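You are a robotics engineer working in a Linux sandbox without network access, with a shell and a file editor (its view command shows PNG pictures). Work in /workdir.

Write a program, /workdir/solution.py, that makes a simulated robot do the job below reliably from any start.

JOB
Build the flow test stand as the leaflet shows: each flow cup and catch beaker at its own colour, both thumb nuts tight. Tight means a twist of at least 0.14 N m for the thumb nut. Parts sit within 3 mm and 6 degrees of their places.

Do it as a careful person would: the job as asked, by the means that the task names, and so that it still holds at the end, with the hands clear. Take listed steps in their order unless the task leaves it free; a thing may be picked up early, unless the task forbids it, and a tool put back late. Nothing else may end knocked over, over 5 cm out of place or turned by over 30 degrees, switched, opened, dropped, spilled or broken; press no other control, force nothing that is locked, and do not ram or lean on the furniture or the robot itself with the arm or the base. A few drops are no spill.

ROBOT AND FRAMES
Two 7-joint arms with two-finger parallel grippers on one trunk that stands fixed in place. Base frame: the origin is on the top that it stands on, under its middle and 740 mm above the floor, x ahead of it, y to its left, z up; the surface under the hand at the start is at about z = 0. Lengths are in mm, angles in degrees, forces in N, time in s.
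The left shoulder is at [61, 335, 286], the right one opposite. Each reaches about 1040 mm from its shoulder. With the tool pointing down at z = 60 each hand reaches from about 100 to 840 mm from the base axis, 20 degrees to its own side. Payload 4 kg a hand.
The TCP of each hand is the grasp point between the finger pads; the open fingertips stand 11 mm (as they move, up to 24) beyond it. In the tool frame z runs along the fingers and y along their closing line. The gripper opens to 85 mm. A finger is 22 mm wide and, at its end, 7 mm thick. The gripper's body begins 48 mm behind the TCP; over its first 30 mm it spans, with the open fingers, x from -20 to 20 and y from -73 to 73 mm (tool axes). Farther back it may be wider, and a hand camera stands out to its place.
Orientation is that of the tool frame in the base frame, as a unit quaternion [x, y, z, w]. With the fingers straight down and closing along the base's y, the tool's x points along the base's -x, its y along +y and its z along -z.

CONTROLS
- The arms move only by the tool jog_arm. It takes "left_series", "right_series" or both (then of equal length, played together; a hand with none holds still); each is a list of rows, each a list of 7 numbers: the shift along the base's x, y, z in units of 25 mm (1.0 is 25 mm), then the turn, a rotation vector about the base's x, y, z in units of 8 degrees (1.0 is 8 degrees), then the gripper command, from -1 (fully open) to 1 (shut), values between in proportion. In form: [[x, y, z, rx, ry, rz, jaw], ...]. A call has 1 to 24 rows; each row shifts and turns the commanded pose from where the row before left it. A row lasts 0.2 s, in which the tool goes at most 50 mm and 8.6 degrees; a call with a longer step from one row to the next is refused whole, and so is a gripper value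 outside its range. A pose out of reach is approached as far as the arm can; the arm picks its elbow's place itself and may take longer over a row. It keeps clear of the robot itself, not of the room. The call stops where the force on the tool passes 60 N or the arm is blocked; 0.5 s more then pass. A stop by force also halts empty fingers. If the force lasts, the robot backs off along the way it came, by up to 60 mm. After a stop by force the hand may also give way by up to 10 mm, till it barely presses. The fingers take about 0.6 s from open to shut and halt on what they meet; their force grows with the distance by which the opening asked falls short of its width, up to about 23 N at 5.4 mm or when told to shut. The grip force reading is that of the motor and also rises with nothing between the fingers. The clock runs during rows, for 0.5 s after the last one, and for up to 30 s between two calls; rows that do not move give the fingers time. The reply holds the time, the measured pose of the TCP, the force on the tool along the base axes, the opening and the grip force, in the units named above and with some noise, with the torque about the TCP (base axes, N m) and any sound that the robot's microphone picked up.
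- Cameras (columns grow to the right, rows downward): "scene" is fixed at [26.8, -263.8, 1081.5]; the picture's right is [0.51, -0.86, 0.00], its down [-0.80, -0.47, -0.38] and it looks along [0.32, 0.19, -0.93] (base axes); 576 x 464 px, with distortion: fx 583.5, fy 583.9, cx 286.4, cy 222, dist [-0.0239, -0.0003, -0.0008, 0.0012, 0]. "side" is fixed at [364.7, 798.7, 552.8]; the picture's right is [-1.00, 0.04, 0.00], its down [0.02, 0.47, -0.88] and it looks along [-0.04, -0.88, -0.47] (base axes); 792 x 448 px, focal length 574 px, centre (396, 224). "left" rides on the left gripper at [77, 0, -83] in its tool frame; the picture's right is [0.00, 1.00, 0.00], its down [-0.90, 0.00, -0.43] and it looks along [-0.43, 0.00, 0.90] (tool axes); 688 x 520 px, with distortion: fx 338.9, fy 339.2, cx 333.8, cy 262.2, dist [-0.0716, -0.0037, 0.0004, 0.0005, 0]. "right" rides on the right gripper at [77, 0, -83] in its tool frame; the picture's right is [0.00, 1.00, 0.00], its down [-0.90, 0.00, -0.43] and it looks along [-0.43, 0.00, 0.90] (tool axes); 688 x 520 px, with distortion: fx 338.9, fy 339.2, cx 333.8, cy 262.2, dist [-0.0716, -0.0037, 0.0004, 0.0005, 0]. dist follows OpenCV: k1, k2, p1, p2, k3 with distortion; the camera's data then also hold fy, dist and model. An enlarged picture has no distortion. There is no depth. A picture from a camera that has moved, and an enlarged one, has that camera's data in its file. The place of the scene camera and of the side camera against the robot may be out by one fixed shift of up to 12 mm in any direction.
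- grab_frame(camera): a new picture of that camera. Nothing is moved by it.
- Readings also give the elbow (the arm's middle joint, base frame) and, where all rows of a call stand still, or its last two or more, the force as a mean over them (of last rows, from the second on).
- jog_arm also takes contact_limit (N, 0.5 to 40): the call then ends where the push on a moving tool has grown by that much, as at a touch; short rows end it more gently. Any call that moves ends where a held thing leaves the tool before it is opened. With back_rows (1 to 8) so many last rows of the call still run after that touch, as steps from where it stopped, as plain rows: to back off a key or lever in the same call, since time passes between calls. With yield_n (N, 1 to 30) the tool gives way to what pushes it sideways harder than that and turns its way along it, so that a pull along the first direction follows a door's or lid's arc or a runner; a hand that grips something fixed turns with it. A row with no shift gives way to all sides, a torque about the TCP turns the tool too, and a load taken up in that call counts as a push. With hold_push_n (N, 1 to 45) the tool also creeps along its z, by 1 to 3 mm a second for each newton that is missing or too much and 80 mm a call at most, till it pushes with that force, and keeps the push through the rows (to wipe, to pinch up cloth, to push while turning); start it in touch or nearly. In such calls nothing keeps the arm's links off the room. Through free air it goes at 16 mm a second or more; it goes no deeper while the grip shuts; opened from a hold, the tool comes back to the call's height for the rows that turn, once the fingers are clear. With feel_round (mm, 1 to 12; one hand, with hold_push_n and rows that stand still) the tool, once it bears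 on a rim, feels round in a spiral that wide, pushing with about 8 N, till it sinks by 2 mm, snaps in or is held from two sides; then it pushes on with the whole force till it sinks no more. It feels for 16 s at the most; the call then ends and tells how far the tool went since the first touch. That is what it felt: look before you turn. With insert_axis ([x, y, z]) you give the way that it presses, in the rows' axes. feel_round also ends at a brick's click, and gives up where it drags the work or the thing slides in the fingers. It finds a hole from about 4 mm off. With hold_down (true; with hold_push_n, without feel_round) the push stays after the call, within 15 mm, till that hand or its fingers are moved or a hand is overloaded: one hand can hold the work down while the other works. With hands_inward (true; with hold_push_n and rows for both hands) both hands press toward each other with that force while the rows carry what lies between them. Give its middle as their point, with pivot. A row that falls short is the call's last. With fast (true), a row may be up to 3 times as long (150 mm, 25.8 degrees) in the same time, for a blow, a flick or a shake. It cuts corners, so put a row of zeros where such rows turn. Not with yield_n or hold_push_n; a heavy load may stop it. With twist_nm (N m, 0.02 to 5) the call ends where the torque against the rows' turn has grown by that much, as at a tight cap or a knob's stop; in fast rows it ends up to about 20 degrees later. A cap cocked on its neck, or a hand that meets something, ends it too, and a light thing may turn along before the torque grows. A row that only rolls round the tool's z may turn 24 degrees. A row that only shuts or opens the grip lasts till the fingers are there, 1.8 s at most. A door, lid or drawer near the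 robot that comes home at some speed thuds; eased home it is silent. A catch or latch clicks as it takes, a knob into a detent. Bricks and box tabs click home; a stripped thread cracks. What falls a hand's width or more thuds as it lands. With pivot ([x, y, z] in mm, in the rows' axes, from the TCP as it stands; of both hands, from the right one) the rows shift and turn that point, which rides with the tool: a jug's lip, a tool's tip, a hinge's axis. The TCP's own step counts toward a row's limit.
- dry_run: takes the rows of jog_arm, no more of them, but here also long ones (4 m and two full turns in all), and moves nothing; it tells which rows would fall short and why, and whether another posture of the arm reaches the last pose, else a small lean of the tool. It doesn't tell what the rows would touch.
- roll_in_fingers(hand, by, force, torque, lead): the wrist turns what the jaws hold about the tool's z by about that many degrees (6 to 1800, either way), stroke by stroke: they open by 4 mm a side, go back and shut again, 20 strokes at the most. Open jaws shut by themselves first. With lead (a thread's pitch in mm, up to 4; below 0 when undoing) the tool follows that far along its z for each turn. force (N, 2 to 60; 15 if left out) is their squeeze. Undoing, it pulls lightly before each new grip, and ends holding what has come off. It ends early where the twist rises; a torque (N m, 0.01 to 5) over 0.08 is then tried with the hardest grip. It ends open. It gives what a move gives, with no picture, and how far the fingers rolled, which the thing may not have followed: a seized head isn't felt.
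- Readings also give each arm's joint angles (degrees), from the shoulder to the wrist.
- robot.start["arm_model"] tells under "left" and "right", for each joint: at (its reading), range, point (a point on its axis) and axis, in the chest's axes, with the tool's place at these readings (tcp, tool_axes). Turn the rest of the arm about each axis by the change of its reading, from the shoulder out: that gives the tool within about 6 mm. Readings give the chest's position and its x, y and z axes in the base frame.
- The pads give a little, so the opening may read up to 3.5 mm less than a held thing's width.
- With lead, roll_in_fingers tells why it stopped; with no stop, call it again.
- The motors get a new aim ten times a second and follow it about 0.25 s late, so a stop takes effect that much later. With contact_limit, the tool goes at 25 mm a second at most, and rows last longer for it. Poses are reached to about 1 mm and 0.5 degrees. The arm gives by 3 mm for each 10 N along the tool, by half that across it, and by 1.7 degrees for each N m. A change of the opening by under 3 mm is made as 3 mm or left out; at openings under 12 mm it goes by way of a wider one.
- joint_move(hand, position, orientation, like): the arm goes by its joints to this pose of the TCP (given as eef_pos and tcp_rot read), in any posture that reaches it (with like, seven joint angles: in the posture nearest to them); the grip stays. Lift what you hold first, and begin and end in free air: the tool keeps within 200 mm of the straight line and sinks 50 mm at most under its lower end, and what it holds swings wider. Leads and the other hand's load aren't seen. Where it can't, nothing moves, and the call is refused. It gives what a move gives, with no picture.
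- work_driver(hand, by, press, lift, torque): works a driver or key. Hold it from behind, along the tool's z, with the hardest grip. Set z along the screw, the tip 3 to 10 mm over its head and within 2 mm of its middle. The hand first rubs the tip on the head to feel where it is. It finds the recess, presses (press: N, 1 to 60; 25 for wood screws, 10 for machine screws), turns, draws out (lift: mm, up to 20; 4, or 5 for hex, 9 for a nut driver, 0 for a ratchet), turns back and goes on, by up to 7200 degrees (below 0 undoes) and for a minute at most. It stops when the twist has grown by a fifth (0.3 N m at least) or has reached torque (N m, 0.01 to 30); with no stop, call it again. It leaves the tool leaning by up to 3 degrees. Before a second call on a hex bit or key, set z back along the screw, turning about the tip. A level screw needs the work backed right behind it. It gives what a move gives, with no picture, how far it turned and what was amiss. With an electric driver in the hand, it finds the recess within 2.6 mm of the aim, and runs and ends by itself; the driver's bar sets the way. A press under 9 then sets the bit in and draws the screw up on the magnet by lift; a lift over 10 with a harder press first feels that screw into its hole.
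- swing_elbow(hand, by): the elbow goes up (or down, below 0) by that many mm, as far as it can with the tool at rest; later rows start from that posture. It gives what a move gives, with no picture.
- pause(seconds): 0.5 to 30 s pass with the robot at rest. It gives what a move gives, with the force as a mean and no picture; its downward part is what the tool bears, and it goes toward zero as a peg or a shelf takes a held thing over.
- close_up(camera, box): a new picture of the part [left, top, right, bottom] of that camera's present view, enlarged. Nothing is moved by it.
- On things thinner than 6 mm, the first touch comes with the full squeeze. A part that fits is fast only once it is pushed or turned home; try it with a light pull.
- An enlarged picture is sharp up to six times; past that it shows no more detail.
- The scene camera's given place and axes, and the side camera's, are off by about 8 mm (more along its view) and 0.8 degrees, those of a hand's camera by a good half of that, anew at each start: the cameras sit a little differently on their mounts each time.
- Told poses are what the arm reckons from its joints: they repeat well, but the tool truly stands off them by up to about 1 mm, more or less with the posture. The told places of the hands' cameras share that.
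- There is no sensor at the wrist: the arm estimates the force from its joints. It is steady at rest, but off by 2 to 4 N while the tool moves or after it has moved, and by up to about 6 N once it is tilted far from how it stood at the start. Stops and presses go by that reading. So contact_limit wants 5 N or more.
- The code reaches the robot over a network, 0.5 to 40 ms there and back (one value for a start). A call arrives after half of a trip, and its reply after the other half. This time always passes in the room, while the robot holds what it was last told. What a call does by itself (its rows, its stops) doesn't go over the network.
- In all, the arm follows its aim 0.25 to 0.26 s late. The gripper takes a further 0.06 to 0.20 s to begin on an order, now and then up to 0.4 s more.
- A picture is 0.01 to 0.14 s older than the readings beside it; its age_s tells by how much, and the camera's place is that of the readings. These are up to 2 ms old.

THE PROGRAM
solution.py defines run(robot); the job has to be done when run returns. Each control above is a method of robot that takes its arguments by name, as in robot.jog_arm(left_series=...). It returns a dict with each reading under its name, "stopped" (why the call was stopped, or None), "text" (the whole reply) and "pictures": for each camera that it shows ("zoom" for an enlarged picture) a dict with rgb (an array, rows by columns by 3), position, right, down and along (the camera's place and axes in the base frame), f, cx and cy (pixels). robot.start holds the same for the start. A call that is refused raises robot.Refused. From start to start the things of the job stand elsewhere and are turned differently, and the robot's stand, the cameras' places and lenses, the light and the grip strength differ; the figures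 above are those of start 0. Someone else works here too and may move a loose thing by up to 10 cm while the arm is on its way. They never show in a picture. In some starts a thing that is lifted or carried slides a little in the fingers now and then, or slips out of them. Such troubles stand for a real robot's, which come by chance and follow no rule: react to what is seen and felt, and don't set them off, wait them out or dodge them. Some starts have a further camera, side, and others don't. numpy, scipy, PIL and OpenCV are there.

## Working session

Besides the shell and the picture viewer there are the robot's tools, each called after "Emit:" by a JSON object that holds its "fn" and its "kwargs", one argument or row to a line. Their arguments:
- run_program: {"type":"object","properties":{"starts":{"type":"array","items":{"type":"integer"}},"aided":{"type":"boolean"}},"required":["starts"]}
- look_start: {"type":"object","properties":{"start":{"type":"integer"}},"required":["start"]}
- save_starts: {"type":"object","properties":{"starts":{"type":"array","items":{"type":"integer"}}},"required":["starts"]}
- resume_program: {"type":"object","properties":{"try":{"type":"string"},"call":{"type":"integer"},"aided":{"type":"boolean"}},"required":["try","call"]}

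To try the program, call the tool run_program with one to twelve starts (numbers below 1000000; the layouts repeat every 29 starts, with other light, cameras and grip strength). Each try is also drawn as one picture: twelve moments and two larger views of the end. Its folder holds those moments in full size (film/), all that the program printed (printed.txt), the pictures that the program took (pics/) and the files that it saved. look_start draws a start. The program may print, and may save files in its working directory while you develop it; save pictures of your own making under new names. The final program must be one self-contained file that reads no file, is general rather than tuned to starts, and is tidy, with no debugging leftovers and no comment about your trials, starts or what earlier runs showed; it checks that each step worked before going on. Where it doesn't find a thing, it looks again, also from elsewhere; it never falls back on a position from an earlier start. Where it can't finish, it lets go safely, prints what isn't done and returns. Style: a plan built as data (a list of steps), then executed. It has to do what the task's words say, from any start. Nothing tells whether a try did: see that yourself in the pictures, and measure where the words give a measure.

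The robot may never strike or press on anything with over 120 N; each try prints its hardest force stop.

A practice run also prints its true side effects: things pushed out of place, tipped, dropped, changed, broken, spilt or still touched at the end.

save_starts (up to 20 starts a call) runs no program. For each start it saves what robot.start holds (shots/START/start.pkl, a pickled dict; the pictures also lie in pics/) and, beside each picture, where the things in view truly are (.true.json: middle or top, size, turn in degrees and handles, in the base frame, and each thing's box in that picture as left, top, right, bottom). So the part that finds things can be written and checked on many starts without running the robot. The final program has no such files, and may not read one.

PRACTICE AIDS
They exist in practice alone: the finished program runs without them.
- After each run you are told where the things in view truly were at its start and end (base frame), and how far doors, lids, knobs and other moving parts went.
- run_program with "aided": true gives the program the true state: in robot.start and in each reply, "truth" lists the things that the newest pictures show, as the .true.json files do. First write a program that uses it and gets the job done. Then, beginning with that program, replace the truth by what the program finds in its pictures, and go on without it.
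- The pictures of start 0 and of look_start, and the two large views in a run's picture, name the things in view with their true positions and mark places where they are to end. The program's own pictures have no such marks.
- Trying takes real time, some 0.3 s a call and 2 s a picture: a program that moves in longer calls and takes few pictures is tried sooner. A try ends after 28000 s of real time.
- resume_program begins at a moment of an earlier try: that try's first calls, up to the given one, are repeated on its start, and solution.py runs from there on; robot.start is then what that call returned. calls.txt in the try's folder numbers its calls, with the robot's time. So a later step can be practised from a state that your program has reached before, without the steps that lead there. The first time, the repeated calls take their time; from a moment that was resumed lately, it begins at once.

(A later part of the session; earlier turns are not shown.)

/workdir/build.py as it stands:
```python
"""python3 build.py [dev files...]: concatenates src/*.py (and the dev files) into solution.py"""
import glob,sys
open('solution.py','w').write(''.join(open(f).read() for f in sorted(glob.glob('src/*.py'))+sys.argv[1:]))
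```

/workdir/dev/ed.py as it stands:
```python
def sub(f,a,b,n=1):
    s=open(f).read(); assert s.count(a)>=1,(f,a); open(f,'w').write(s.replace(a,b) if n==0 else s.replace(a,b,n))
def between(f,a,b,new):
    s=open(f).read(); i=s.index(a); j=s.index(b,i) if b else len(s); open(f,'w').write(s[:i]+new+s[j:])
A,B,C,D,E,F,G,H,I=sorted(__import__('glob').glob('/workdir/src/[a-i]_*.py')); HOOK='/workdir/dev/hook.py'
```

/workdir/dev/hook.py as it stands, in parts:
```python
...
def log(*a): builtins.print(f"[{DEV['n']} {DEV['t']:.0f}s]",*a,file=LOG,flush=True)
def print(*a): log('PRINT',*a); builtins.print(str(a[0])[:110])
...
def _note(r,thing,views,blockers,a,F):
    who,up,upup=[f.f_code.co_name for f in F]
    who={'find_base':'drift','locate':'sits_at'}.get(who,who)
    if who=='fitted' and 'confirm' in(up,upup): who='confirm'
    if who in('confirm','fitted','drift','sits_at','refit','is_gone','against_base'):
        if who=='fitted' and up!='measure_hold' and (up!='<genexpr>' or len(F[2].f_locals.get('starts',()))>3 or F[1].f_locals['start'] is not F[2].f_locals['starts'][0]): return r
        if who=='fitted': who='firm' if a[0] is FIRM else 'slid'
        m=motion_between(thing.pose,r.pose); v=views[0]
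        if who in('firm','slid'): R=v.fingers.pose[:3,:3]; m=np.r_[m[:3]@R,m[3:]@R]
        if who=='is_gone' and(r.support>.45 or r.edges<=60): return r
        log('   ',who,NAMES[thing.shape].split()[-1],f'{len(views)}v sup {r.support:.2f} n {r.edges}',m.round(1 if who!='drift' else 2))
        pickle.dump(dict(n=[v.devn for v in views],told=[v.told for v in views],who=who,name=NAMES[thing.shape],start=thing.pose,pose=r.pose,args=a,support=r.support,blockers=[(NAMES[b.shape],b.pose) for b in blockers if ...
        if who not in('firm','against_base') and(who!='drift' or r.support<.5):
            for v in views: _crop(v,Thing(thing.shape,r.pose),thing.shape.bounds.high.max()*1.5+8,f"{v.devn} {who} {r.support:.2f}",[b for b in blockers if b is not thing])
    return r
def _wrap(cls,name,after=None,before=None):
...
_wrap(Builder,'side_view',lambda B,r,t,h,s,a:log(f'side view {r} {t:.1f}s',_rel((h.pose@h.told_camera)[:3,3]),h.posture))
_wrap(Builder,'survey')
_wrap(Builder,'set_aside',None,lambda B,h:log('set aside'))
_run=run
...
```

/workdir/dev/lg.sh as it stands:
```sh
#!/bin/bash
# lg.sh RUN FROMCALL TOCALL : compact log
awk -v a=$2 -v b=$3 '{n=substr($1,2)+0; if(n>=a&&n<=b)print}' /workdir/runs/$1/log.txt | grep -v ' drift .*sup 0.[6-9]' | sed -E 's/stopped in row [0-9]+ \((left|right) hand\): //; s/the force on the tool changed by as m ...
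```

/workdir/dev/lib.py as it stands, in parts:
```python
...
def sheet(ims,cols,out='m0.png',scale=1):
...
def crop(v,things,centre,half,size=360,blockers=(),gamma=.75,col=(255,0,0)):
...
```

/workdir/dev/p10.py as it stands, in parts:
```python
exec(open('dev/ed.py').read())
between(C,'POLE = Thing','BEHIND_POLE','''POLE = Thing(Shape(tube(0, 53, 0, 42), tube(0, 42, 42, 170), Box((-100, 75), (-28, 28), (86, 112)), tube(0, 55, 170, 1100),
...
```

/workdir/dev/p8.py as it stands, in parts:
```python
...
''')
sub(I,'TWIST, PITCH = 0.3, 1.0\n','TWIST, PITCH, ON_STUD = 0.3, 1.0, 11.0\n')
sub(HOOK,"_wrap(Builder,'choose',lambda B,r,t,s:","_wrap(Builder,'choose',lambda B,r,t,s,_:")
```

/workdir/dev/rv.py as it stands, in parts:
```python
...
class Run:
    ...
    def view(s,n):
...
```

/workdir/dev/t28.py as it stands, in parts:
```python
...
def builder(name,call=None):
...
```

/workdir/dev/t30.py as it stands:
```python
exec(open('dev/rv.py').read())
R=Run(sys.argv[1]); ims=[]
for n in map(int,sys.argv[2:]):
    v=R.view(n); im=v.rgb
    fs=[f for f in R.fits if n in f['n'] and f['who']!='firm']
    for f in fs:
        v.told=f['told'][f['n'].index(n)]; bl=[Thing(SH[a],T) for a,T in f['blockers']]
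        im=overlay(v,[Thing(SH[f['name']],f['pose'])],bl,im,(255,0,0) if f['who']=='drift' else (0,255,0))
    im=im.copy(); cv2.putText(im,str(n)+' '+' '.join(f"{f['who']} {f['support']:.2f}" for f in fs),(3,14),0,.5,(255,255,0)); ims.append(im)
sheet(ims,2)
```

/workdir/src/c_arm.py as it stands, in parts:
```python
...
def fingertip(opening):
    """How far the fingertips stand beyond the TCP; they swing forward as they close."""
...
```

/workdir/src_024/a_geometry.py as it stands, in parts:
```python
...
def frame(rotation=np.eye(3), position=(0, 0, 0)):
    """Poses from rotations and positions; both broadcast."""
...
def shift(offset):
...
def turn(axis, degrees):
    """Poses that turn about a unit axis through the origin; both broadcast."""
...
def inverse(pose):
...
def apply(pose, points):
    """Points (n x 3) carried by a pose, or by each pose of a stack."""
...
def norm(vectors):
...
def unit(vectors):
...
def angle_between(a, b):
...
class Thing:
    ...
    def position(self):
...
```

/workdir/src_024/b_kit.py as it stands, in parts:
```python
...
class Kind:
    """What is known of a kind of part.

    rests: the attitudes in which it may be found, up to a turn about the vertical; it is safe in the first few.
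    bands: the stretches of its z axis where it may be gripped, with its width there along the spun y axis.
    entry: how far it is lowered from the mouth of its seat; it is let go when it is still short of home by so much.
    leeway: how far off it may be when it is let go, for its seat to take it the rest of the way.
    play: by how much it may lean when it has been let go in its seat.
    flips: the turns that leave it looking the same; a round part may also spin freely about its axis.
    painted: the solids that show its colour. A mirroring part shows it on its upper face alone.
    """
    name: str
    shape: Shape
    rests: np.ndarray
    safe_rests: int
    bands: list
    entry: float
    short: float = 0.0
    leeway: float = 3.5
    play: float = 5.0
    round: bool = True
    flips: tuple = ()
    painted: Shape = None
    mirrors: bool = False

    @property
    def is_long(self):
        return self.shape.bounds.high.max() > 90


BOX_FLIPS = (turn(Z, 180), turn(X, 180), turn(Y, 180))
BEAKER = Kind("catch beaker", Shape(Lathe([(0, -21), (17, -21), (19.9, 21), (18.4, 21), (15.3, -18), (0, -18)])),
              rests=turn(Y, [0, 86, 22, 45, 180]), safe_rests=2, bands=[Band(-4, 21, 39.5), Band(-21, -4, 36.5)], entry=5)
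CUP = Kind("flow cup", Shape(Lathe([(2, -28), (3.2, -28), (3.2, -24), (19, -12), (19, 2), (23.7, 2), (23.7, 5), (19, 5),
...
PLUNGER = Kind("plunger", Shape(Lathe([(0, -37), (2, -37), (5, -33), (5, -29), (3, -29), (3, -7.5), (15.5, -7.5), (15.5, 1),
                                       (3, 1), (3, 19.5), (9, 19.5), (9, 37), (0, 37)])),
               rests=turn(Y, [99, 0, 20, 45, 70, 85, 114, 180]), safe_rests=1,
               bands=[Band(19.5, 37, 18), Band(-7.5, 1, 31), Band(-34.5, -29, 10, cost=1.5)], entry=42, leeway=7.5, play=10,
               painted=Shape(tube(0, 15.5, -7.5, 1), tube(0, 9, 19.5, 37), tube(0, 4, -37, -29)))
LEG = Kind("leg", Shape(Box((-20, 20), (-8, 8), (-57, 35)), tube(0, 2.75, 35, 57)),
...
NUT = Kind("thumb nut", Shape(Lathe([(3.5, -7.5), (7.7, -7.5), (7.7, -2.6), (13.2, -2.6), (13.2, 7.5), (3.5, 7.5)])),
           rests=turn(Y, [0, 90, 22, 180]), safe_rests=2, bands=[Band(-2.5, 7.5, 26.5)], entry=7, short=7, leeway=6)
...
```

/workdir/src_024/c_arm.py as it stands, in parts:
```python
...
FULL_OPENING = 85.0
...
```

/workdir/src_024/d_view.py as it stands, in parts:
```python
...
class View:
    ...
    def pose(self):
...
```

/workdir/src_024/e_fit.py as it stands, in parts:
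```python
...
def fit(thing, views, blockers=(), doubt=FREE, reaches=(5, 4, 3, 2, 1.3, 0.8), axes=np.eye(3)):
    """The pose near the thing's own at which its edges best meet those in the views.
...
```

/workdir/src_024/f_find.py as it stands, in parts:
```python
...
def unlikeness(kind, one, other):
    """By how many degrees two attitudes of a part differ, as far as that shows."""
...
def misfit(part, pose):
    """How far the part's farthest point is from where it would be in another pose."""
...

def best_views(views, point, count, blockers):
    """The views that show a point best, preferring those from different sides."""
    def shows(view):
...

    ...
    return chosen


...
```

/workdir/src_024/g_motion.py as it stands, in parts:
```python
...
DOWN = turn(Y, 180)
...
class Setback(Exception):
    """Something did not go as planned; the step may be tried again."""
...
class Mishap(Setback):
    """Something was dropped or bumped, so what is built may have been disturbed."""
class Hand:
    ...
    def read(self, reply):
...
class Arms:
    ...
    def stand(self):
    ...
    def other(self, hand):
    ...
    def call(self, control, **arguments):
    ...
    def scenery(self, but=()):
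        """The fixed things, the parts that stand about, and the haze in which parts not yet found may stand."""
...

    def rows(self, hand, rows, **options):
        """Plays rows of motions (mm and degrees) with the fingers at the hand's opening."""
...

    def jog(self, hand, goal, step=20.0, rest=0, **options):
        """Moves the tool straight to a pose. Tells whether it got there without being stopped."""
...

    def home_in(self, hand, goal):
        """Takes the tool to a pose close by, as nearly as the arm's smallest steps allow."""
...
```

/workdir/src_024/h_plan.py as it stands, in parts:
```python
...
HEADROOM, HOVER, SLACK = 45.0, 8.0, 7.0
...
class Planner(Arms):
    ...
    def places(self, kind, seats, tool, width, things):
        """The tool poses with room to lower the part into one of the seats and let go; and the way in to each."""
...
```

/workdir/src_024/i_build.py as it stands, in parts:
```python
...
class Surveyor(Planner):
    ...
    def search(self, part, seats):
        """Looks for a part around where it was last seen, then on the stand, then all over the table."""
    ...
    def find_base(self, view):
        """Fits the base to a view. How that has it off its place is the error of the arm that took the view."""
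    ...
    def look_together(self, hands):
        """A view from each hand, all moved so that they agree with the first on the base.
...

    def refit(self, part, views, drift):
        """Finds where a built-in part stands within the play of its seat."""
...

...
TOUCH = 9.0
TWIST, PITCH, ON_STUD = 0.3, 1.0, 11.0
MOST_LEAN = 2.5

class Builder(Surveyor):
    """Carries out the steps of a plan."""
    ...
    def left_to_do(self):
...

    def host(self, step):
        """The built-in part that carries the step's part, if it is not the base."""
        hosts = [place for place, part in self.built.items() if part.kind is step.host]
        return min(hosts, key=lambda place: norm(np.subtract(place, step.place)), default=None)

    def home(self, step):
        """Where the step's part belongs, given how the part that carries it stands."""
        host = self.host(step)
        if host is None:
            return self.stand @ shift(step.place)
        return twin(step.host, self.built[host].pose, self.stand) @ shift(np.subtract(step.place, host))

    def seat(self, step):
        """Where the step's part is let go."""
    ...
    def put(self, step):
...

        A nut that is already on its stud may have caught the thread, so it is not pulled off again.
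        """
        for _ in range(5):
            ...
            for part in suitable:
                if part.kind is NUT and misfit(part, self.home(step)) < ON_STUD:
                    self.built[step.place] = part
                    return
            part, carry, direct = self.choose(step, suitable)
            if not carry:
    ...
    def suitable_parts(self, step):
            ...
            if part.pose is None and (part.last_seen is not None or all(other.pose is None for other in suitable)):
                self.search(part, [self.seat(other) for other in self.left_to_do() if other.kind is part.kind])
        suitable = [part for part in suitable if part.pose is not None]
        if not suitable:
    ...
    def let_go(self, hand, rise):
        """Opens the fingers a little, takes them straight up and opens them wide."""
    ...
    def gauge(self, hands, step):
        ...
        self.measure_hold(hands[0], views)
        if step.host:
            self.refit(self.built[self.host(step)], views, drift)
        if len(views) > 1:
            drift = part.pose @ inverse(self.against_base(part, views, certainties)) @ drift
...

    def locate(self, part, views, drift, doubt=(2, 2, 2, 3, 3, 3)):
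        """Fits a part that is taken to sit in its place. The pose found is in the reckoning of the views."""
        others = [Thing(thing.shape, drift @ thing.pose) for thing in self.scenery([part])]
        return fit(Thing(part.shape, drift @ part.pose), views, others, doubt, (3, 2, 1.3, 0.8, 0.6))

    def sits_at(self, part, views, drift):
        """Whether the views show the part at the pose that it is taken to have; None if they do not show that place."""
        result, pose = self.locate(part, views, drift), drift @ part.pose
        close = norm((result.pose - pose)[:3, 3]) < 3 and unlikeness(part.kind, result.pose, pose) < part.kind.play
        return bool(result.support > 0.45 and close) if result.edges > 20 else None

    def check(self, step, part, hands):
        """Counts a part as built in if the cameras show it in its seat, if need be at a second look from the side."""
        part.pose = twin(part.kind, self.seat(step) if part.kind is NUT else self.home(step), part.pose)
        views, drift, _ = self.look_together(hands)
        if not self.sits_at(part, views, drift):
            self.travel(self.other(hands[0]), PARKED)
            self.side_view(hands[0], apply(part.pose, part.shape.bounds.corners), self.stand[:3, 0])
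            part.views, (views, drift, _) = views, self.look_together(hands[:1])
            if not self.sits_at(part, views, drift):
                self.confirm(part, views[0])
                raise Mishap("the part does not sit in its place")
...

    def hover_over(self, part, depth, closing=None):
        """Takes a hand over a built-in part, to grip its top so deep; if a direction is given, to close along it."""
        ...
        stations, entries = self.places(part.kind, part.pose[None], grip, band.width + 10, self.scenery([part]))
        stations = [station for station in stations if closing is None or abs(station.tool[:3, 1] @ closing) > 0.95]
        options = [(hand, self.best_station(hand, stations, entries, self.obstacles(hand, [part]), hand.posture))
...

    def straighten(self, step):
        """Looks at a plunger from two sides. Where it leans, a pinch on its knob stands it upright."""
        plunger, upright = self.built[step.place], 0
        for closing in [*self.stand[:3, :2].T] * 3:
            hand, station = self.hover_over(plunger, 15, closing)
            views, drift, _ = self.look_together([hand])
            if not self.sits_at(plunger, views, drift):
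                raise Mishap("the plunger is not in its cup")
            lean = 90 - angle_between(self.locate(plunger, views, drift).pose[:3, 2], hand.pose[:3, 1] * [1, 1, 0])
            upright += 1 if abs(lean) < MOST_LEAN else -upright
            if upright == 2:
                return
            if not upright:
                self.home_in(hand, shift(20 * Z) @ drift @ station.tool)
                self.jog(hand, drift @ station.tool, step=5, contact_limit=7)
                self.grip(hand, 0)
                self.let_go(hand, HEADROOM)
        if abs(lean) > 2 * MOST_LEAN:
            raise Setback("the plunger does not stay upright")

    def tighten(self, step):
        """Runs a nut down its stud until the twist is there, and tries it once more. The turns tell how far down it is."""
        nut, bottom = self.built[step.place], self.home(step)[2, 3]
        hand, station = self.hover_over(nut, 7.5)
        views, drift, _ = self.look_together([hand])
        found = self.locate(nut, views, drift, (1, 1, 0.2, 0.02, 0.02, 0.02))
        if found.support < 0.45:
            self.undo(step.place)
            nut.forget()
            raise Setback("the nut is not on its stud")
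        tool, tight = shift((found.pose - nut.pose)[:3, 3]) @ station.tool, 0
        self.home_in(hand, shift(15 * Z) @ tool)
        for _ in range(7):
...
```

View /workdir/m1.png

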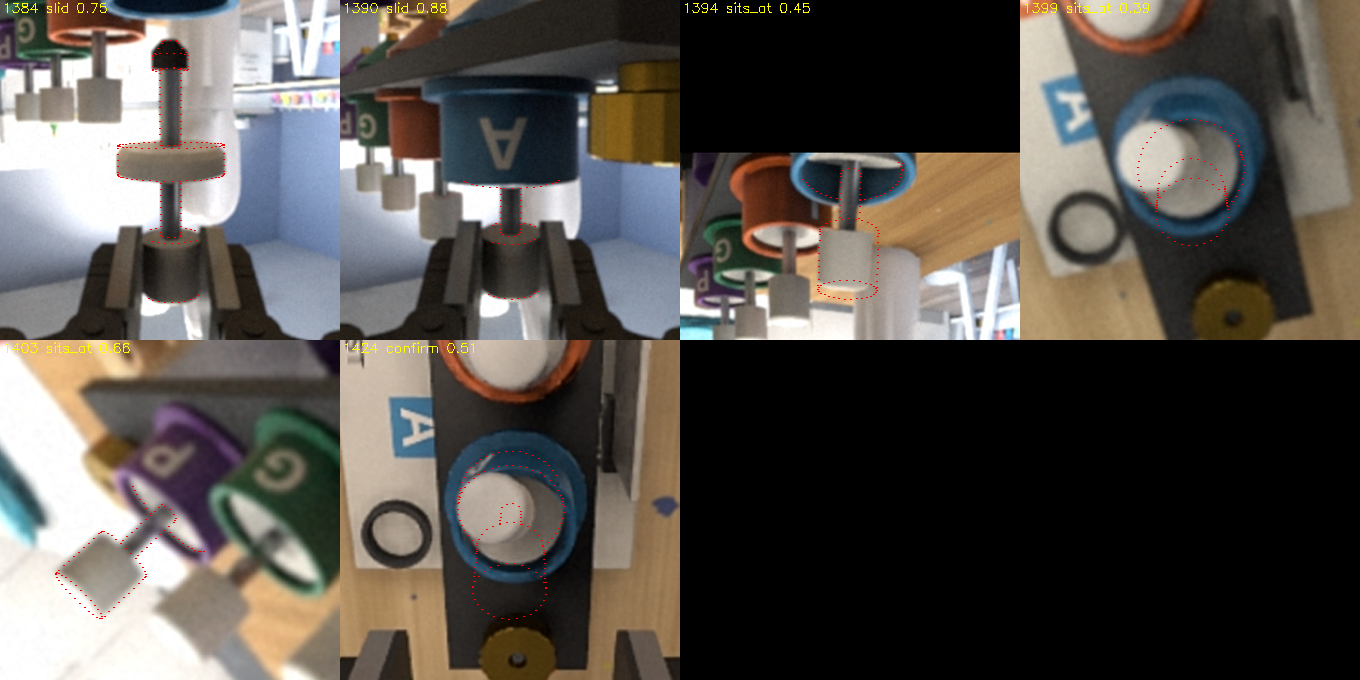

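```bash
cd /workdir && dev/lg.sh 024_start157 0 1000 150 | grep -v -E ' firm|against|sits_at (beak|plate|leg|nut)' | awk '/STEP blue cup/{on=1} /STEP plunger/{on=0} on' | cut -c1-130 | head -64; python3 - <<'E'
exec(open('dev/t28.py').read())
R=Run('024_start157')
for s in R.states[12:]:
    if 'upright' in s['step']: continue
    print(s['n'],s['step'][:22],[ (apply(inverse(s['stand']),s['poses'][i][None,:3,3])[0][:2]-k[:2]).round(1).tolist() for k,i in s['built'].items() if k[2] in(119,121)])
E
```

```text
[476 1256s] ==== STEP blue cup into the bridge rss 250 cpu 116
[476 1256s] plan 14.5s right RELAY cost 15.3 at [26.1 286.5 31.8] tilt 76 slant 14/10 w 38 open 45.0 way 1 to [140. 62.4 51.1]
[480 1282s] confirm cup 1v sup 0.83 n 356 [0.1 0.1 0. 0. 0. 0.]
[485 1294s] reached True 37.1
[488 1299s] slid cup 1v sup 0.70 n 217 [-0.4 0.1 1.3 -0. 0.8 -0.]
[490 1303s] lowered 0.1 off [-0. -0.36]
[494 1307s] confirm cup 1v sup 0.09 n 327 [-0. -0.8 0. 0. -0. 0.]
[494 1307s] confirm cup 1v sup 0.09 n 327 [-0. -0.8 0. 0. -0. 0.]
[494 1307s] confirm cup 1v sup 0.35 n 327 [0.1 0.2 -0. 0. 0. 0.]
[494 1307s] confirm cup 1v sup 0.27 n 288 [0.4 -0.2 -0. -0. 0. -0.1]
[494 1307s] confirm cup 1v sup 0.18 n 340 [0. -0.5 0. -0. 0. 0.]
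[494 1307s] PRINT blue cup into the bridge: the flow cup is not where it was
[495 1313s] ==== STEP blue cup into the bridge rss 250 cpu 137
[507 1338s] found 4v 4s bl cup [118, -12, 31] t47
[507 1338s] plan 0.2s right direct cost 2.0 at [118.1 -12.1 31.4] tilt 47 slant 2/45 w 38 open 60.0 way 1 to [0.6 -80.6 153.]
[510 1354s] confirm cup 1v sup 0.84 n 356 [-0.1 -0. 0. 0. -0. 0.1]
[515 1367s] reached True 38.1
[518 1371s] slid cup 1v sup 0.82 n 286 [-0.9 0.1 1.3 -0. 2.3 0.]
[518 1371s] refit bridge 1v sup 0.27 n 130 [0.9 0.5 -0. 0. 0. 0.1]
[518 1371s] PRINT blue cup into the bridge: the bridge is not to be seen in its place
[518 1371s] set aside
[522 1378s] slid cup 1v sup 0.84 n 293 [0. 0. 0.2 -0. -0.2 0.]
[524 1381s] lowered 0.4 off [0.13 0.07]
[528 1386s] confirm cup 1v sup 0.17 n 357 [0.2 -0.5 -0. 0. -0. -0.]
[528 1386s] confirm cup 1v sup 0.17 n 357 [0.2 -0.5 -0. 0. -0. -0.]
[528 1386s] confirm cup 1v sup 0.89 n 273 [0.9 0.1 -0. -0. 0. 0.]
[528 1386s] confirm cup 1v sup 0.39 n 300 [-0. -0.1 -0. -0. -0. 0.]
[528 1386s] confirm cup 1v sup 0.22 n 317 [0.3 -0.4 -0. -0. -0. -0.]
[531 1395s] side view True 0.2s [175. -137.7 218.2] [9. 37. -0.5 89.8 -33.1 87.8 -37.6]
[532 1395s] drift base 1v sup 0.50 n 533 [0.33 0.3 -0.11 0. -0. -0.01]
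[532 1395s] sits_at bridge 1v sup 0.84 n 262 [1.8 -0. -0.5 0.1 -1.2 0.1]
[532 1395s] sits_at cup 1v sup 0.76 n 276 [-0.1 -0.6 -0.3 -3. -1.5 -0.]
[532 1395s] sits_at cup 1v sup 0.74 n 316 [1.1 -0.1 1.1 0.3 0.1 0.]
[532 1395s] sits_at cup 1v sup 0.75 n 315 [3. 0.3 0.4 0.4 0.5 0.]
[537 1406s] side view True 0.1s [129.8 82.9 220.9] [16.9 32.7 -1.4 106.9 -49.6 71.5 11.4]
[538 1406s] drift base 1v sup 0.54 n 437 [0.02 0.62 -0.12 0. -0. -0.]
[538 1406s] sits_at cup 1v sup 0.52 n 268 [-0.3 -0. -1.8 3.8 -1.9 -0.]
[538 1406s] ==== STEP blue cup into the bridge rss 250 cpu 150
[538 1406s] plan 0.6s left direct cost 4.1 at [-101.7 -286.6 31.2] tilt 46 slant 6/45 w 38 open 60.0 way 1 to [3.1 -76.3 152.3]
[542 1415s] confirm cup 1v sup 0.73 n 356 [0.4 -0.2 -0. -0. -0. -0.2]
[547 1426s] reached True 37.1
[550 1431s] slid cup 1v sup 0.83 n 264 [0.2 0.3 0.7 -0. 0.1 0.]
[550 1431s] refit bridge 1v sup 0.23 n 144 [0. 0.4 -0. 0. -0. 0.]
[550 1431s] PRINT blue cup into the bridge: the bridge is not to be seen in its place
[550 1431s] set aside
[554 1437s] slid cup 1v sup 0.81 n 274 [-0.3 0.1 0.1 -0.1 -0.3 0.]
[556 1440s] lowered 0.7 off [-0.12 0.29]
[560 1444s] confirm cup 1v sup 0.70 n 360 [0.5 -0.4 -0. -0. -0. 0.]
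[567 1458s] side view True 0.2s [175.8 -137.9 218.1] [8.2 37.1 -1.7 89.8 -32.6 87.5 -37.8]
[568 1458s] drift base 1v sup 0.52 n 542 [0.21 0.28 -0.07 -0. -0. -0.01]
[568 1458s] sits_at bridge 1v sup 0.82 n 262 [1.9 -0.1 -0.4 0.1 -1.1 0.1]
[568 1458s] sits_at cup 1v sup 0.77 n 280 [-0. 0.4 -0.5 -2.3 -2.6 -0.]
[568 1458s] sits_at cup 1v sup 0.75 n 316 [1.4 -0.3 1.4 0.2 0. 0.]
[568 1458s] sits_at cup 1v sup 0.77 n 319 [3.9 0.1 0.8 0.6 0.6 -0.]
[573 1469s] side view True 0.1s [159.6 30.2 221.4] [23.4 42.6 0.6 85.7 -40.1 87.7 12.]
[574 1469s] drift base 1v sup 0.45 n 573 [0.34 0.56 -0.13 0. -0. 0.]
[574 1469s] sits_at cup 1v sup 0.70 n 317 [2.1 -0.3 -0.4 0.2 0.2 0.]
[574 1469s] ==== STEP blue cup into the bridge rss 250 cpu 154
[574 1469s] plan 0.3s left direct cost 3.0 at [-82.3 -261.8 31.6] tilt 50 slant 21/30 w 38 open 60.0 way 1 to [2. -81.9 152.5]
[578 1478s] confirm cup 1v sup 0.73 n 305 [-0.3 0.3 -0. 0. 0. 0.1]
[583 1489s] reached True 38.1
[586 1494s] drift base 1v sup 0.56 n 253 [0.88 0.07 -0.05 0. 0. 0.01]
[586 1494s] slid cup 1v sup 0.85 n 252 [0.6 0. 0.7 -0.1 2.9 -0.]
[586 1494s] refit bridge 1v sup 0.36 n 48 [0.5 0.8 -0. 0. 0. 0.1]
393 purple cup into the br [[0.0, -0.0]]
435 green cup into the bri [[-0.5, -0.4], [-0.7, -0.4]]
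454 orange cup into the br [[-0.2, -0.1], [-0.7, -0.4], [-0.3, -0.1]]
476 blue cup into the brid [[-2.9, -0.0], [-0.7, -0.4], [-0.3, -0.1], [-3.0, -0.0]]
495 blue cup into the brid [[-2.9, -0.0], [-0.7, -0.4], [-0.3, -0.1], [-3.0, -0.0]]
538 blue cup into the brid [[-2.9, -0.0], [-0.7, -0.4], [-0.3, -0.1], [-3.0, -0.0]]
574 blue cup into the brid [[-2.9, -0.0], [-0.7, -0.4], [-0.3, -0.1], [-3.0, -0.0]]
623 blue cup into the brid [[-2.9, -0.0], [-0.7, -0.4], [-0.3, -0.1], [-3.0, -0.0]]
647 plunger into the purpl [[-2.9, -0.0], [-0.7, -0.4], [-0.3, -0.1], [-3.0, -0.0], [-3.1, -0.0]]
680 plunger into the green [[-2.9, -0.0], [-0.7, -1.1], [-0.3, -0.1], [-3.0, -0.0], [-3.1, -0.0]]
722 plunger into the orang [[-2.9, -0.0], [-0.7, -1.1], [-0.1, 0.1], [-3.0, -0.0], [-3.1, -0.0]]
793 plunger into the blue  [[-2.9, -0.0], [-0.7, -1.1], [-0.1, 0.1], [-4.8, 0.9], [-3.1, -0.0]]
```

```bash
cd /workdir && bash dev/lg.sh 024_start157 455 476 150 | grep -v -E ' firm|against' | cut -c1-120; grep drift runs/024_start157/log.txt | awk '{n=substr($1,2)+0} n>455&&n<476' | cut -c1-100;  python3 dev/t30.py 024_start157 $(grep 'refit bridge' runs/024_start157/log.txt | awk '{n=substr($1,2)+0} n>455&&n<520{print n}' | sed -n '1p;2p;3p;$p')
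```

```text
[457 1224s] confirm cup 1v sup 0.79 n 350 [0.1 -0.3 -0. -0. -0. 0.2]
[461 1235s] reached True 36.7
[464 1240s] drift base 1v sup 0.55 n 34 [-0.02 0.04 0.02 0. 0. -0.]
[464 1240s] slid cup 1v sup 0.89 n 215 [-1.1 0.1 1.8 -0. 0.5 0.1]
[464 1240s] refit bridge 1v sup 0.93 n 218 [1.1 0.3 -0. 0. -0. 0.1]
[464 1240s] gauge misfit 75.2 [-1.3 0.3 74.9 -0.5 -0.2 0.]
[469 1245s] drift base 1v sup 0.53 n 223 [0.45 0.09 -0.2 -0. -0. -0.01]
[469 1245s] slid cup 1v sup 0.87 n 215 [0.4 0.1 -0.2 -0. 1. 0.]
[469 1245s] refit bridge 1v sup 0.85 n 280 [-1.2 -0. 0. -0. 0. -0.2]
[469 1245s] gauge misfit 38.2 [1.4 -0.2 38.1 -0.1 0.1 -0.]
[471 1252s] jog_arm STOP contact [12.2 -35.3 151.1]
[471 1252s] lowered 1.0 off [-0.1 0.36]
[472 1252s] drift base 1v sup 0.50 n 228 [0.25 0.01 -0.12 -0. -0. -0.]
[472 1252s] slid cup 1v sup 0.91 n 194 [0. 0.3 -0.2 0. 0.1 -0.1]
[472 1252s] refit bridge 1v sup 0.90 n 227 [-2.6 -0.2 0. -0. -0. -0.1]
[472 1252s] gauge misfit 2.9 [2.6 0.4 0.9 -0.1 0. -0.]
[476 1256s] drift base 1v sup 0.57 n 34 [0.02 0.06 0.02 0. 0. -0.]
[476 1256s] sits_at cup 1v sup 0.61 n 250 [0.2 1.6 -1.1 1.4 -0.1 -0.]
[476 1256s] ==== STEP blue cup into the bridge rss 250 cpu 116
[476 1256s] plan 14.5s right RELAY cost 15.3 at [26.1 286.5 31.8] tilt 76 slant 14/10 w 38 open 45.0 way 1 to [140. 62.4
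[464 1240s]     drift base 1v sup 0.55 n 34 [-0.02  0.04  0.02  0.    0.   -0.  ]
[469 1245s]     drift base 1v sup 0.53 n 223 [ 0.45  0.09 -0.2  -0.   -0.   -0.01]
[472 1252s]     drift base 1v sup 0.50 n 228 [ 0.25  0.01 -0.12 -0.   -0.   -0.  ]
```

View /workdir/m0.png

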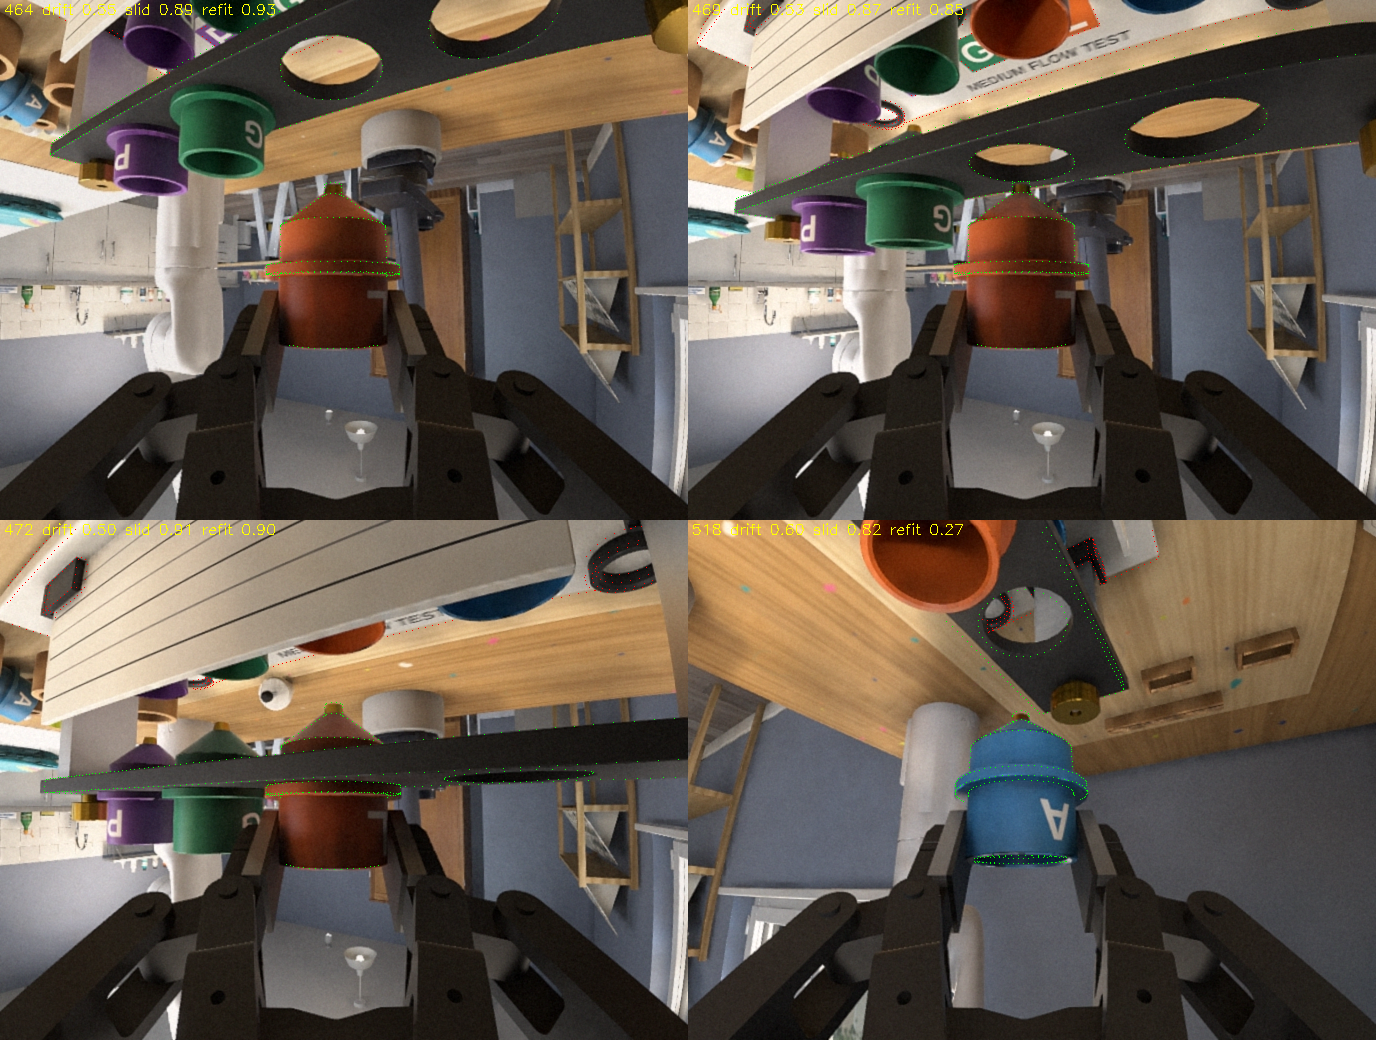

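```bash
cd /workdir && sed -n 14,126p src/e_fit.py
```

```text
    gone, free = np.full(len(points), skip), np.ones(len(points), bool)
    for _ in range(30):
        going = np.flatnonzero(free & (gone < lengths))
        if not len(going):
            break
        gaps = clearance(things, points[going] + gone[going, None] * directions[going], 0, 25.0)
        free[going], gone[going] = gaps > margin, gone[going] + gaps + 2.5
    return free


def visible_edges(thing, view, blockers):
    """The thing's edge points and directions, in its own frame, that the view shows."""
    step = max(norm(thing.shape.bounds.high - thing.shape.bounds.low) / 90, 2.0)
    points, tangents = thing.shape.outline(apply(inverse(thing.pose), view.eye[None])[0], step)
    placed = apply(thing.pose, points)
    pixels = view.project(placed)
    seen = view.shows(pixels, 6)
    seen[seen] = ~view.hidden[tuple(pixels[seen, ::-1].astype(int).T)]
    seen[seen] = in_sight(view.eye, placed[seen], [blocker for blocker in blockers if blocker is not thing])
    return points[seen], tangents[seen]


def find_edges(view, points, tangents, reach):
    """Looks across each edge point for an edge in the picture, within reach (mm).

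    Returns how far off it lies (mm), the direction in space that this is measured along, the edge's
    contrast and the size of a pixel there.
    """
    pixels = view.project(points)
    along = unit(view.project(points + 0.3 * tangents) - pixels)
    across = along[:, ::-1] * [1, -1]
    normals = unit(np.cross(tangents, points - view.eye))
    scale = np.sum((view.project(points + normals) - pixels) * across, 1)
    normals, scale = normals * np.sign(scale)[:, None], abs(scale)
    step = np.maximum(reach * scale / 8, 0.7)
    offsets = np.arange(-13, 14) * step[:, None]
    strip = pixels[:, None] + offsets[..., None] * across[:, None]
    slide = (along * np.clip(0.6 * scale, 1, 4)[:, None])[:, None]
    level = np.log(sum(view.sample(view.rgb, strip + side * slide).astype(np.float32) for side in (-1, 0, 1)) + 45)
    slope = norm(level[:, 4:] + 2 * (level[:, 3:-1] - level[:, 1:-3]) - level[:, :-4]) / 4
    before, peak, after = slope[:, :-2], slope[:, 1:-1], slope[:, 2:]
    fraction = np.clip(0.5 * (before - after) / np.minimum(before + after - 2 * peak, -1e-6), -0.5, 0.5)
    misses = (offsets[:, 3:-3] + fraction * step[:, None]) / scale[:, None]
    nearness = np.exp(-(misses / np.maximum(reach, 1.5 / scale)[:, None]) ** 2)
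    merit = np.where((peak >= before) & (peak > after), peak / (peak + 0.25) * nearness, 0)
    best = np.arange(len(points)), merit.argmax(1)
    return misses[best], normals, np.where(merit[best] > 0, peak[best], 0), 1 / scale


def fit(thing, views, blockers=(), doubt=FREE, reaches=(5, 4, 3, 2, 1.3, 0.8), axes=np.eye(3)):
    """The pose near the thing's own at which its edges best meet those in the views.

    doubt says how far off the thing may be in shift and turn along the axes. The support of the result is
    the share of the visible edge points that are found in the pictures.
    """
    basis = np.kron(np.eye(2), axes)
    prior = basis @ np.diag(1 / np.square(doubt)) @ basis.T
    pose, support, count, information = thing.pose, 0.0, 0, prior
    blockers = [blocker for blocker in blockers if blocker is not thing]
    for index, reach in enumerate(reaches):
        if index % 3 == 0:
            outlines = [(view, *visible_edges(Thing(thing.shape, pose), view, blockers)) for view in views]
            outlines = [outline for outline in outlines if len(outline[1]) > 5]
        if not outlines:
            return Fit(pose, 0.0, 0, prior)
        found = [find_edges(view, apply(pose, points), tangents @ pose[:3, :3].T, reach)
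                 for view, points, tangents in outlines]
        misses, normals, contrast, pixel = (np.concatenate(column) for column in zip(*found))
        levers = np.vstack([points for _, points, _ in outlines]) @ pose[:3, :3].T
        effect = np.hstack([normals, np.radians(np.cross(levers, normals))])
        trust = contrast ** 2 / (contrast ** 2 + 0.06 ** 2) / (0.3 + pixel) ** 2
        drift, motion = motion_between(thing.pose, pose), np.zeros(6)
        for _ in range(4):
            left = (misses - effect @ motion) / np.maximum(0.4 * reach, 0.6 * pixel)
            weights = trust / (1 + left ** 2) ** 1.5
            information = prior + effect.T @ (weights[:, None] * effect)
            motion = np.linalg.solve(information, effect.T @ (weights * misses) - prior @ drift)
        pose = displaced(pose, motion)
        left = (misses - effect @ motion) / (0.5 + 0.7 * pixel)
        support, count = np.mean(np.clip(contrast / 0.1 - 0.4, 0, 1) * np.exp(-left ** 4)), len(misses)
    return Fit(pose, float(support), count, information)


def calibrate(hand, stand, turned, others=(), blockers=()):
    """Finds how a hand's camera truly sits. Returns the stand's pose and the least support of the turned views.

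    The turned views show the base from one posture with only the wrist turned, so they share the arm's error.
    """
    yaw = np.degrees(np.arctan2(stand[1, 0], stand[0, 0]))
    views = [*turned, *others]
    slacks = [(0.15, 0.02)] * len(turned) + [(0.8, 0.06)] * len(others)
    guesses = [stand] * len(views) if others else [match_stand(view, yaw + np.arange(-3, 4, 1.5))[1] for view in views]
    for reaches in ((6, 5, 4, 3, 2, 1.3), (2, 1.3, 0.8, 0.8)):
        fits = [fit(Thing(BASE, guess), [view], blockers, (30, 30, 10, 1, 1, 5), reaches)
                for view, guess in zip(views, guesses)]
        sightings = []
        for view, result, slack in zip(views, fits, slacks):
            if result.edges > 150 and result.support > 0.45:
                spreading = np.linalg.inv(result.information) + np.diag(np.repeat(slack, 3) ** 2)
                sightings.append((view, inverse(view.pose) @ result.pose, np.linalg.cholesky(np.linalg.inv(spreading)).T))

        def poses(unknowns):
            return displaced(frame(), unknowns[:6]), displaced(stand, np.insert(unknowns[6:], 2, [0, 0, 0]))

        def misses(unknowns):
            mount, base = poses(unknowns)
            return np.concatenate([unknowns[:6] / [10, 10, 10, 1, 1, 1]] + [
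                weight @ motion_between(base, view.told @ mount @ sight) for view, sight, weight in sightings])

        hand.mount, stand = poses(least_squares(misses, np.zeros(9), loss="soft_l1").x)
        guesses = [stand] * len(views)
    return stand, min(result.support for result in fits[:len(turned)])
```

```bash
cd /workdir && cat > dev/p11.py <<'EE'
exec(open('dev/ed.py').read())
# kit
sub(B,'''    play: by how much it may lean when it has been let go in its seat.
''','''    play: by how much it may lean in its seat; slumps: the ways in which it may have toppled there.
''')
sub(B,'''    play: float = 5.0
''','''    play: float = 5.0
    slumps: tuple = ()
''')
sub(B,'''BOX_FLIPS = (turn(Z, 180), turn(X, 180), turn(Y, 180))
''','''BOX_FLIPS = (turn(Z, 180), turn(X, 180), turn(Y, 180))
DISC, KNOB = -3.25 * Z, 28 * Z
''')
sub(B,'''entry=42, leeway=7.5, play=10,
''','''entry=42, leeway=7.5, play=25,
               slumps=[shift(DISC - sag * Z) @ turn(Z, heading) @ turn(Y, lean) @ shift(-DISC)
                       for lean, sag in ((10, 0.5), (19, 2)) for heading in range(0, 360, 30)],
''')
# motion
between(G,'    def rows(self','    def jog(self','''    def rows(self, hand, rows, openings=None, **options):
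        """Plays rows of motions (mm and degrees) with the fingers at these openings, or else at the hand's."""
        jaws = 1 - 2 * np.array(openings or [hand.opening] * len(rows)) / FULL_OPENING
        series = np.column_stack([np.divide(rows, [25, 25, 25, 8, 8, 8]), jaws]).tolist()
        for first in range(0, len(series), 24):
            reply = self.call("jog_arm", **{hand.side + "_series": series[first:first + 24]}, **options)
            if reply["stopped"]:
                break
        return reply

''')
# build
between(I,'    def refit(self','''

# -----''','''    def locate(self, part, views, drift, doubt=(2, 2, 2, 3, 3, 3)):
        """Fits a part that is taken to sit in its place. The pose found is in the reckoning of the views."""
        others = [Thing(thing.shape, drift @ thing.pose) for thing in self.scenery([part])]
        others += [hand.load for hand in self.hands if hand.load]
        fits = (fit(Thing(part.shape, drift @ part.pose @ slump), views, others, doubt, (3, 2, 1.3, 0.8, 0.6))
                for slump in (frame(), *part.kind.slumps))
        upright = next(fits)
        return upright if upright.support > 0.65 else max([upright, *fits], key=merit)

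    def sits_at(self, part, views, drift):
        """Whether the views show the part at the pose that it is taken to have; None if they do not show that place."""
        result = self.locate(part, views, drift)
        return result.support > 0.45 and is_near(part.kind, result.pose, drift @ part.pose) if result.edges > 20 else None

    def refit(self, part, views, drift):
        """How far a built-in part is off its place in the views, given how far the base is."""
        result = self.locate(part, views, drift, (1, 1, 0.4, 0.005, 0.005, 0.3 if part.kind.is_long else 0.005))
        if result.support < 0.3 and result.edges > 60:
            raise Mishap(f"the {part.kind.name} is not to be seen in its place")
        return result.pose @ inverse(part.pose) if result.support > 0.5 and result.edges > 15 else drift
''')
s=open(I).read(); i=s.rindex('    def locate(self'); j=s.index('    def check(self'); open(I,'w').write(s[:i]+s[j:])
between(I,'    def host(self','    def seat(self','''    def host(self, step):
        """The built-in part that carries the step's part."""
        hosts = [place for place, part in self.built.items() if part.kind is step.host]
        return self.built[min(hosts, key=lambda place: norm(np.subtract(place, step.place)))]

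    def home(self, step):
        """Where the step's part belongs."""
        return self.stand @ shift(step.place)

''')
sub(I,'''        if step.host:
            self.refit(self.built[self.host(step)], views, drift)
''','''        if step.host:
            drift = self.refit(self.host(step), views, drift)
''')
sub(I,'''        A nut that is already on its stud may have caught the thread, so it is not pulled off again.
''','''        A nut on its stud or a plunger in its cup may be caught there, so it is left for the next step to finish.
''')
sub(I,'''                if part.kind is NUT and misfit(part, self.home(step)) < ON_STUD:
                    self.built[step.place] = part
                    return
''','''                if part.kind in (NUT, PLUNGER) and is_near(part.kind, part.pose, self.home(step), part.kind.short):
                    part.pose = self.home(step) @ shift(np.clip(part.position[2] - step.place[2], 0, part.kind.short) * Z)
                    self.built[step.place] = part
                    return
''')
sub(I,'TWIST, PITCH, ON_STUD = 0.3, 1.0, 11.0\n','TWIST, PITCH = 0.3, 1.0\n')
sub(I,'''                self.search(part, [self.seat(other) for other in self.left_to_do() if other.kind is part.kind])
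''','''                self.search(part, [self.seat(other) @ slump for other in self.left_to_do()
                                   if (other.action, other.kind) == (Builder.put, part.kind)
                                   for slump in (frame(), *part.kind.slumps)])
''')
between(I,'    def hover_over(self','        stations = [station for','''    def hover_over(self, part, depth, spare, closing=None):
        """Takes a hand over a built-in part, to grip its top so deep; if a direction is given, to close along it."""
        band = part.kind.bands[0]
        grip = shift((band.high - depth + fingertip(band.width)) * Z) @ DOWN
        stations, entries = self.places(part.kind, part.pose[None], grip, band.width + spare, self.scenery([part]))
''')
sub(I,'self.hover_over(nut, 7.5)','self.hover_over(nut, 7.5, 10)')
between(I,'    def straighten(self','    def tighten(self','''    def straighten(self, step):
        """Looks at a plunger from two sides. Where it leans, a pinch on its knob stands it upright."""
        plunger, upright = self.built[step.place], 0
        for closing in [*self.stand[:3, :2].T] * 4:
            hand, station = self.hover_over(plunger, 27, 27, closing)
            views, drift, _ = self.look_together([hand])
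            if not self.sits_at(plunger, views, drift):
                raise Mishap("the plunger is not in its cup")
            disc, knob = apply(self.locate(plunger, views, drift).pose, np.array([DISC, KNOB]))
            across = unit(hand.pose[:3, 1] * [1, 1, 0])
            lean = 90 - angle_between(knob - disc, across)
            upright += 1 if abs(lean) < MOST_LEAN else -upright
            if upright == 2:
                return
            if not upright:
                aim = knob + across * (across @ (disc - knob))
                self.pinch(hand, shift((aim - plunger.position) * [1, 1, 0]) @ station.tool, plunger.kind.bands[0].width)
        if abs(lean) > 2 * MOST_LEAN:
            raise Setback("the plunger does not stay upright")

    def pinch(self, hand, tool, width):
        """Shuts the fingers on a part and lets go again. They rise as they close, so that it cannot jam as it stands up."""
        self.home_in(hand, shift(32 * Z) @ tool)
        if not self.jog(hand, tool, step=5, contact_limit=7):
            raise Setback("the fingers met something on their way in")
        openings = np.arange(hand.opening - 4, width - 2, -4).tolist()
        self.rows(hand, [(0, 0, 2, 0, 0, 0)] * len(openings), openings)
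        self.grip(hand, 0)
        self.jog(hand, shift(-2 * Z) @ hand.pose, step=2, contact_limit=7)
        self.let_go(hand, HEADROOM)

''')
sub(F,'''def best_views(''','''def is_near(kind, pose, home, more=0.0):
    """Whether a part at this pose counts as being in its seat, with so much more to spare in height."""
    return bool(norm((pose - home)[:3, 3] / (4.5, 4.5, 3 + more)) < 1 and unlikeness(kind, pose, home) < kind.play)


def best_views(''')
sub(HOOK,"who={'find_base':'drift','locate':'sits_at'}.get(who,who)","""if who=='<genexpr>' and up=='locate':
        if norm((F[0].f_locals['slump']-frame()).ravel())>0 and r.support<.55: return
        who='refit' if upup=='refit' else 'sits_at'
    who={'find_base':'drift'}.get(who,who)""")
sub(HOOK,"_wrap(Builder,'survey')","_wrap(Builder,'survey')\n_wrap(Builder,'pinch',lambda B,r,t,h,*a:log('PINCHED',h.side))")
EE
python3 dev/p11.py; python3 build.py; python3 dev/lint.py; cat > dev/t53.py <<'E'
exec(open('dev/t28.py').read())
B,step,R=builder('024_start153',1394); p=B.built[step.place]; p.pose=B.home(step); ims=[]
for n in(1394,1399,1403,1409,1415,1421,1424):
    v=R.view(n); base=B.find_base(v); drift=base.pose@inverse(B.stand); t0=time.time(); r=B.locate(p,[v],drift); dt=time.time()-t0
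    print(n,round(r.support,2),r.edges,(r.pose-drift@p.pose)[:3,3].round(1),r.pose[:3,2].round(2),angle_between(r.pose[:3,2],Z).round(),B.sits_at(p,[v],drift),round(dt,1))
    ims.append(crop(v,[Thing(p.shape,r.pose)],p.position,50,300,col=(255,0,0)))
sheet(ims,4)
E
python3 dev/t53.py
```

```text
undefined {}
unused ['run', 'total']
long lines 0 max 125
1394 0.67 115 [ 1.4  0.9 -2.6] [-0.11  0.38  0.92] 24.0 True 0.5
1399 0.5 106 [-0.8 -0.5 -0.5] [0.04 0.21 0.98] 12.0 True 0.5
1403 0.76 115 [ 0.5  1.2 -1.9] [-0.1   0.37  0.92] 23.0 True 0.5
1409 0.51 102 [-1.1  0.1 -2.6] [-0.33  0.18  0.93] 22.0 True 0.5
1415 0.61 115 [ 1.   1.8 -2.5] [-0.01  0.38  0.92] 22.0 True 0.5
1421 0.82 112 [-1.4  2.9 -2.1] [-0.04  0.4   0.92] 24.0 False 0.5
1424 0.49 105 [ 1.1 -0.5 -0. ] [ 0.2  -0.02  0.98] 11.0 True 0.5
```

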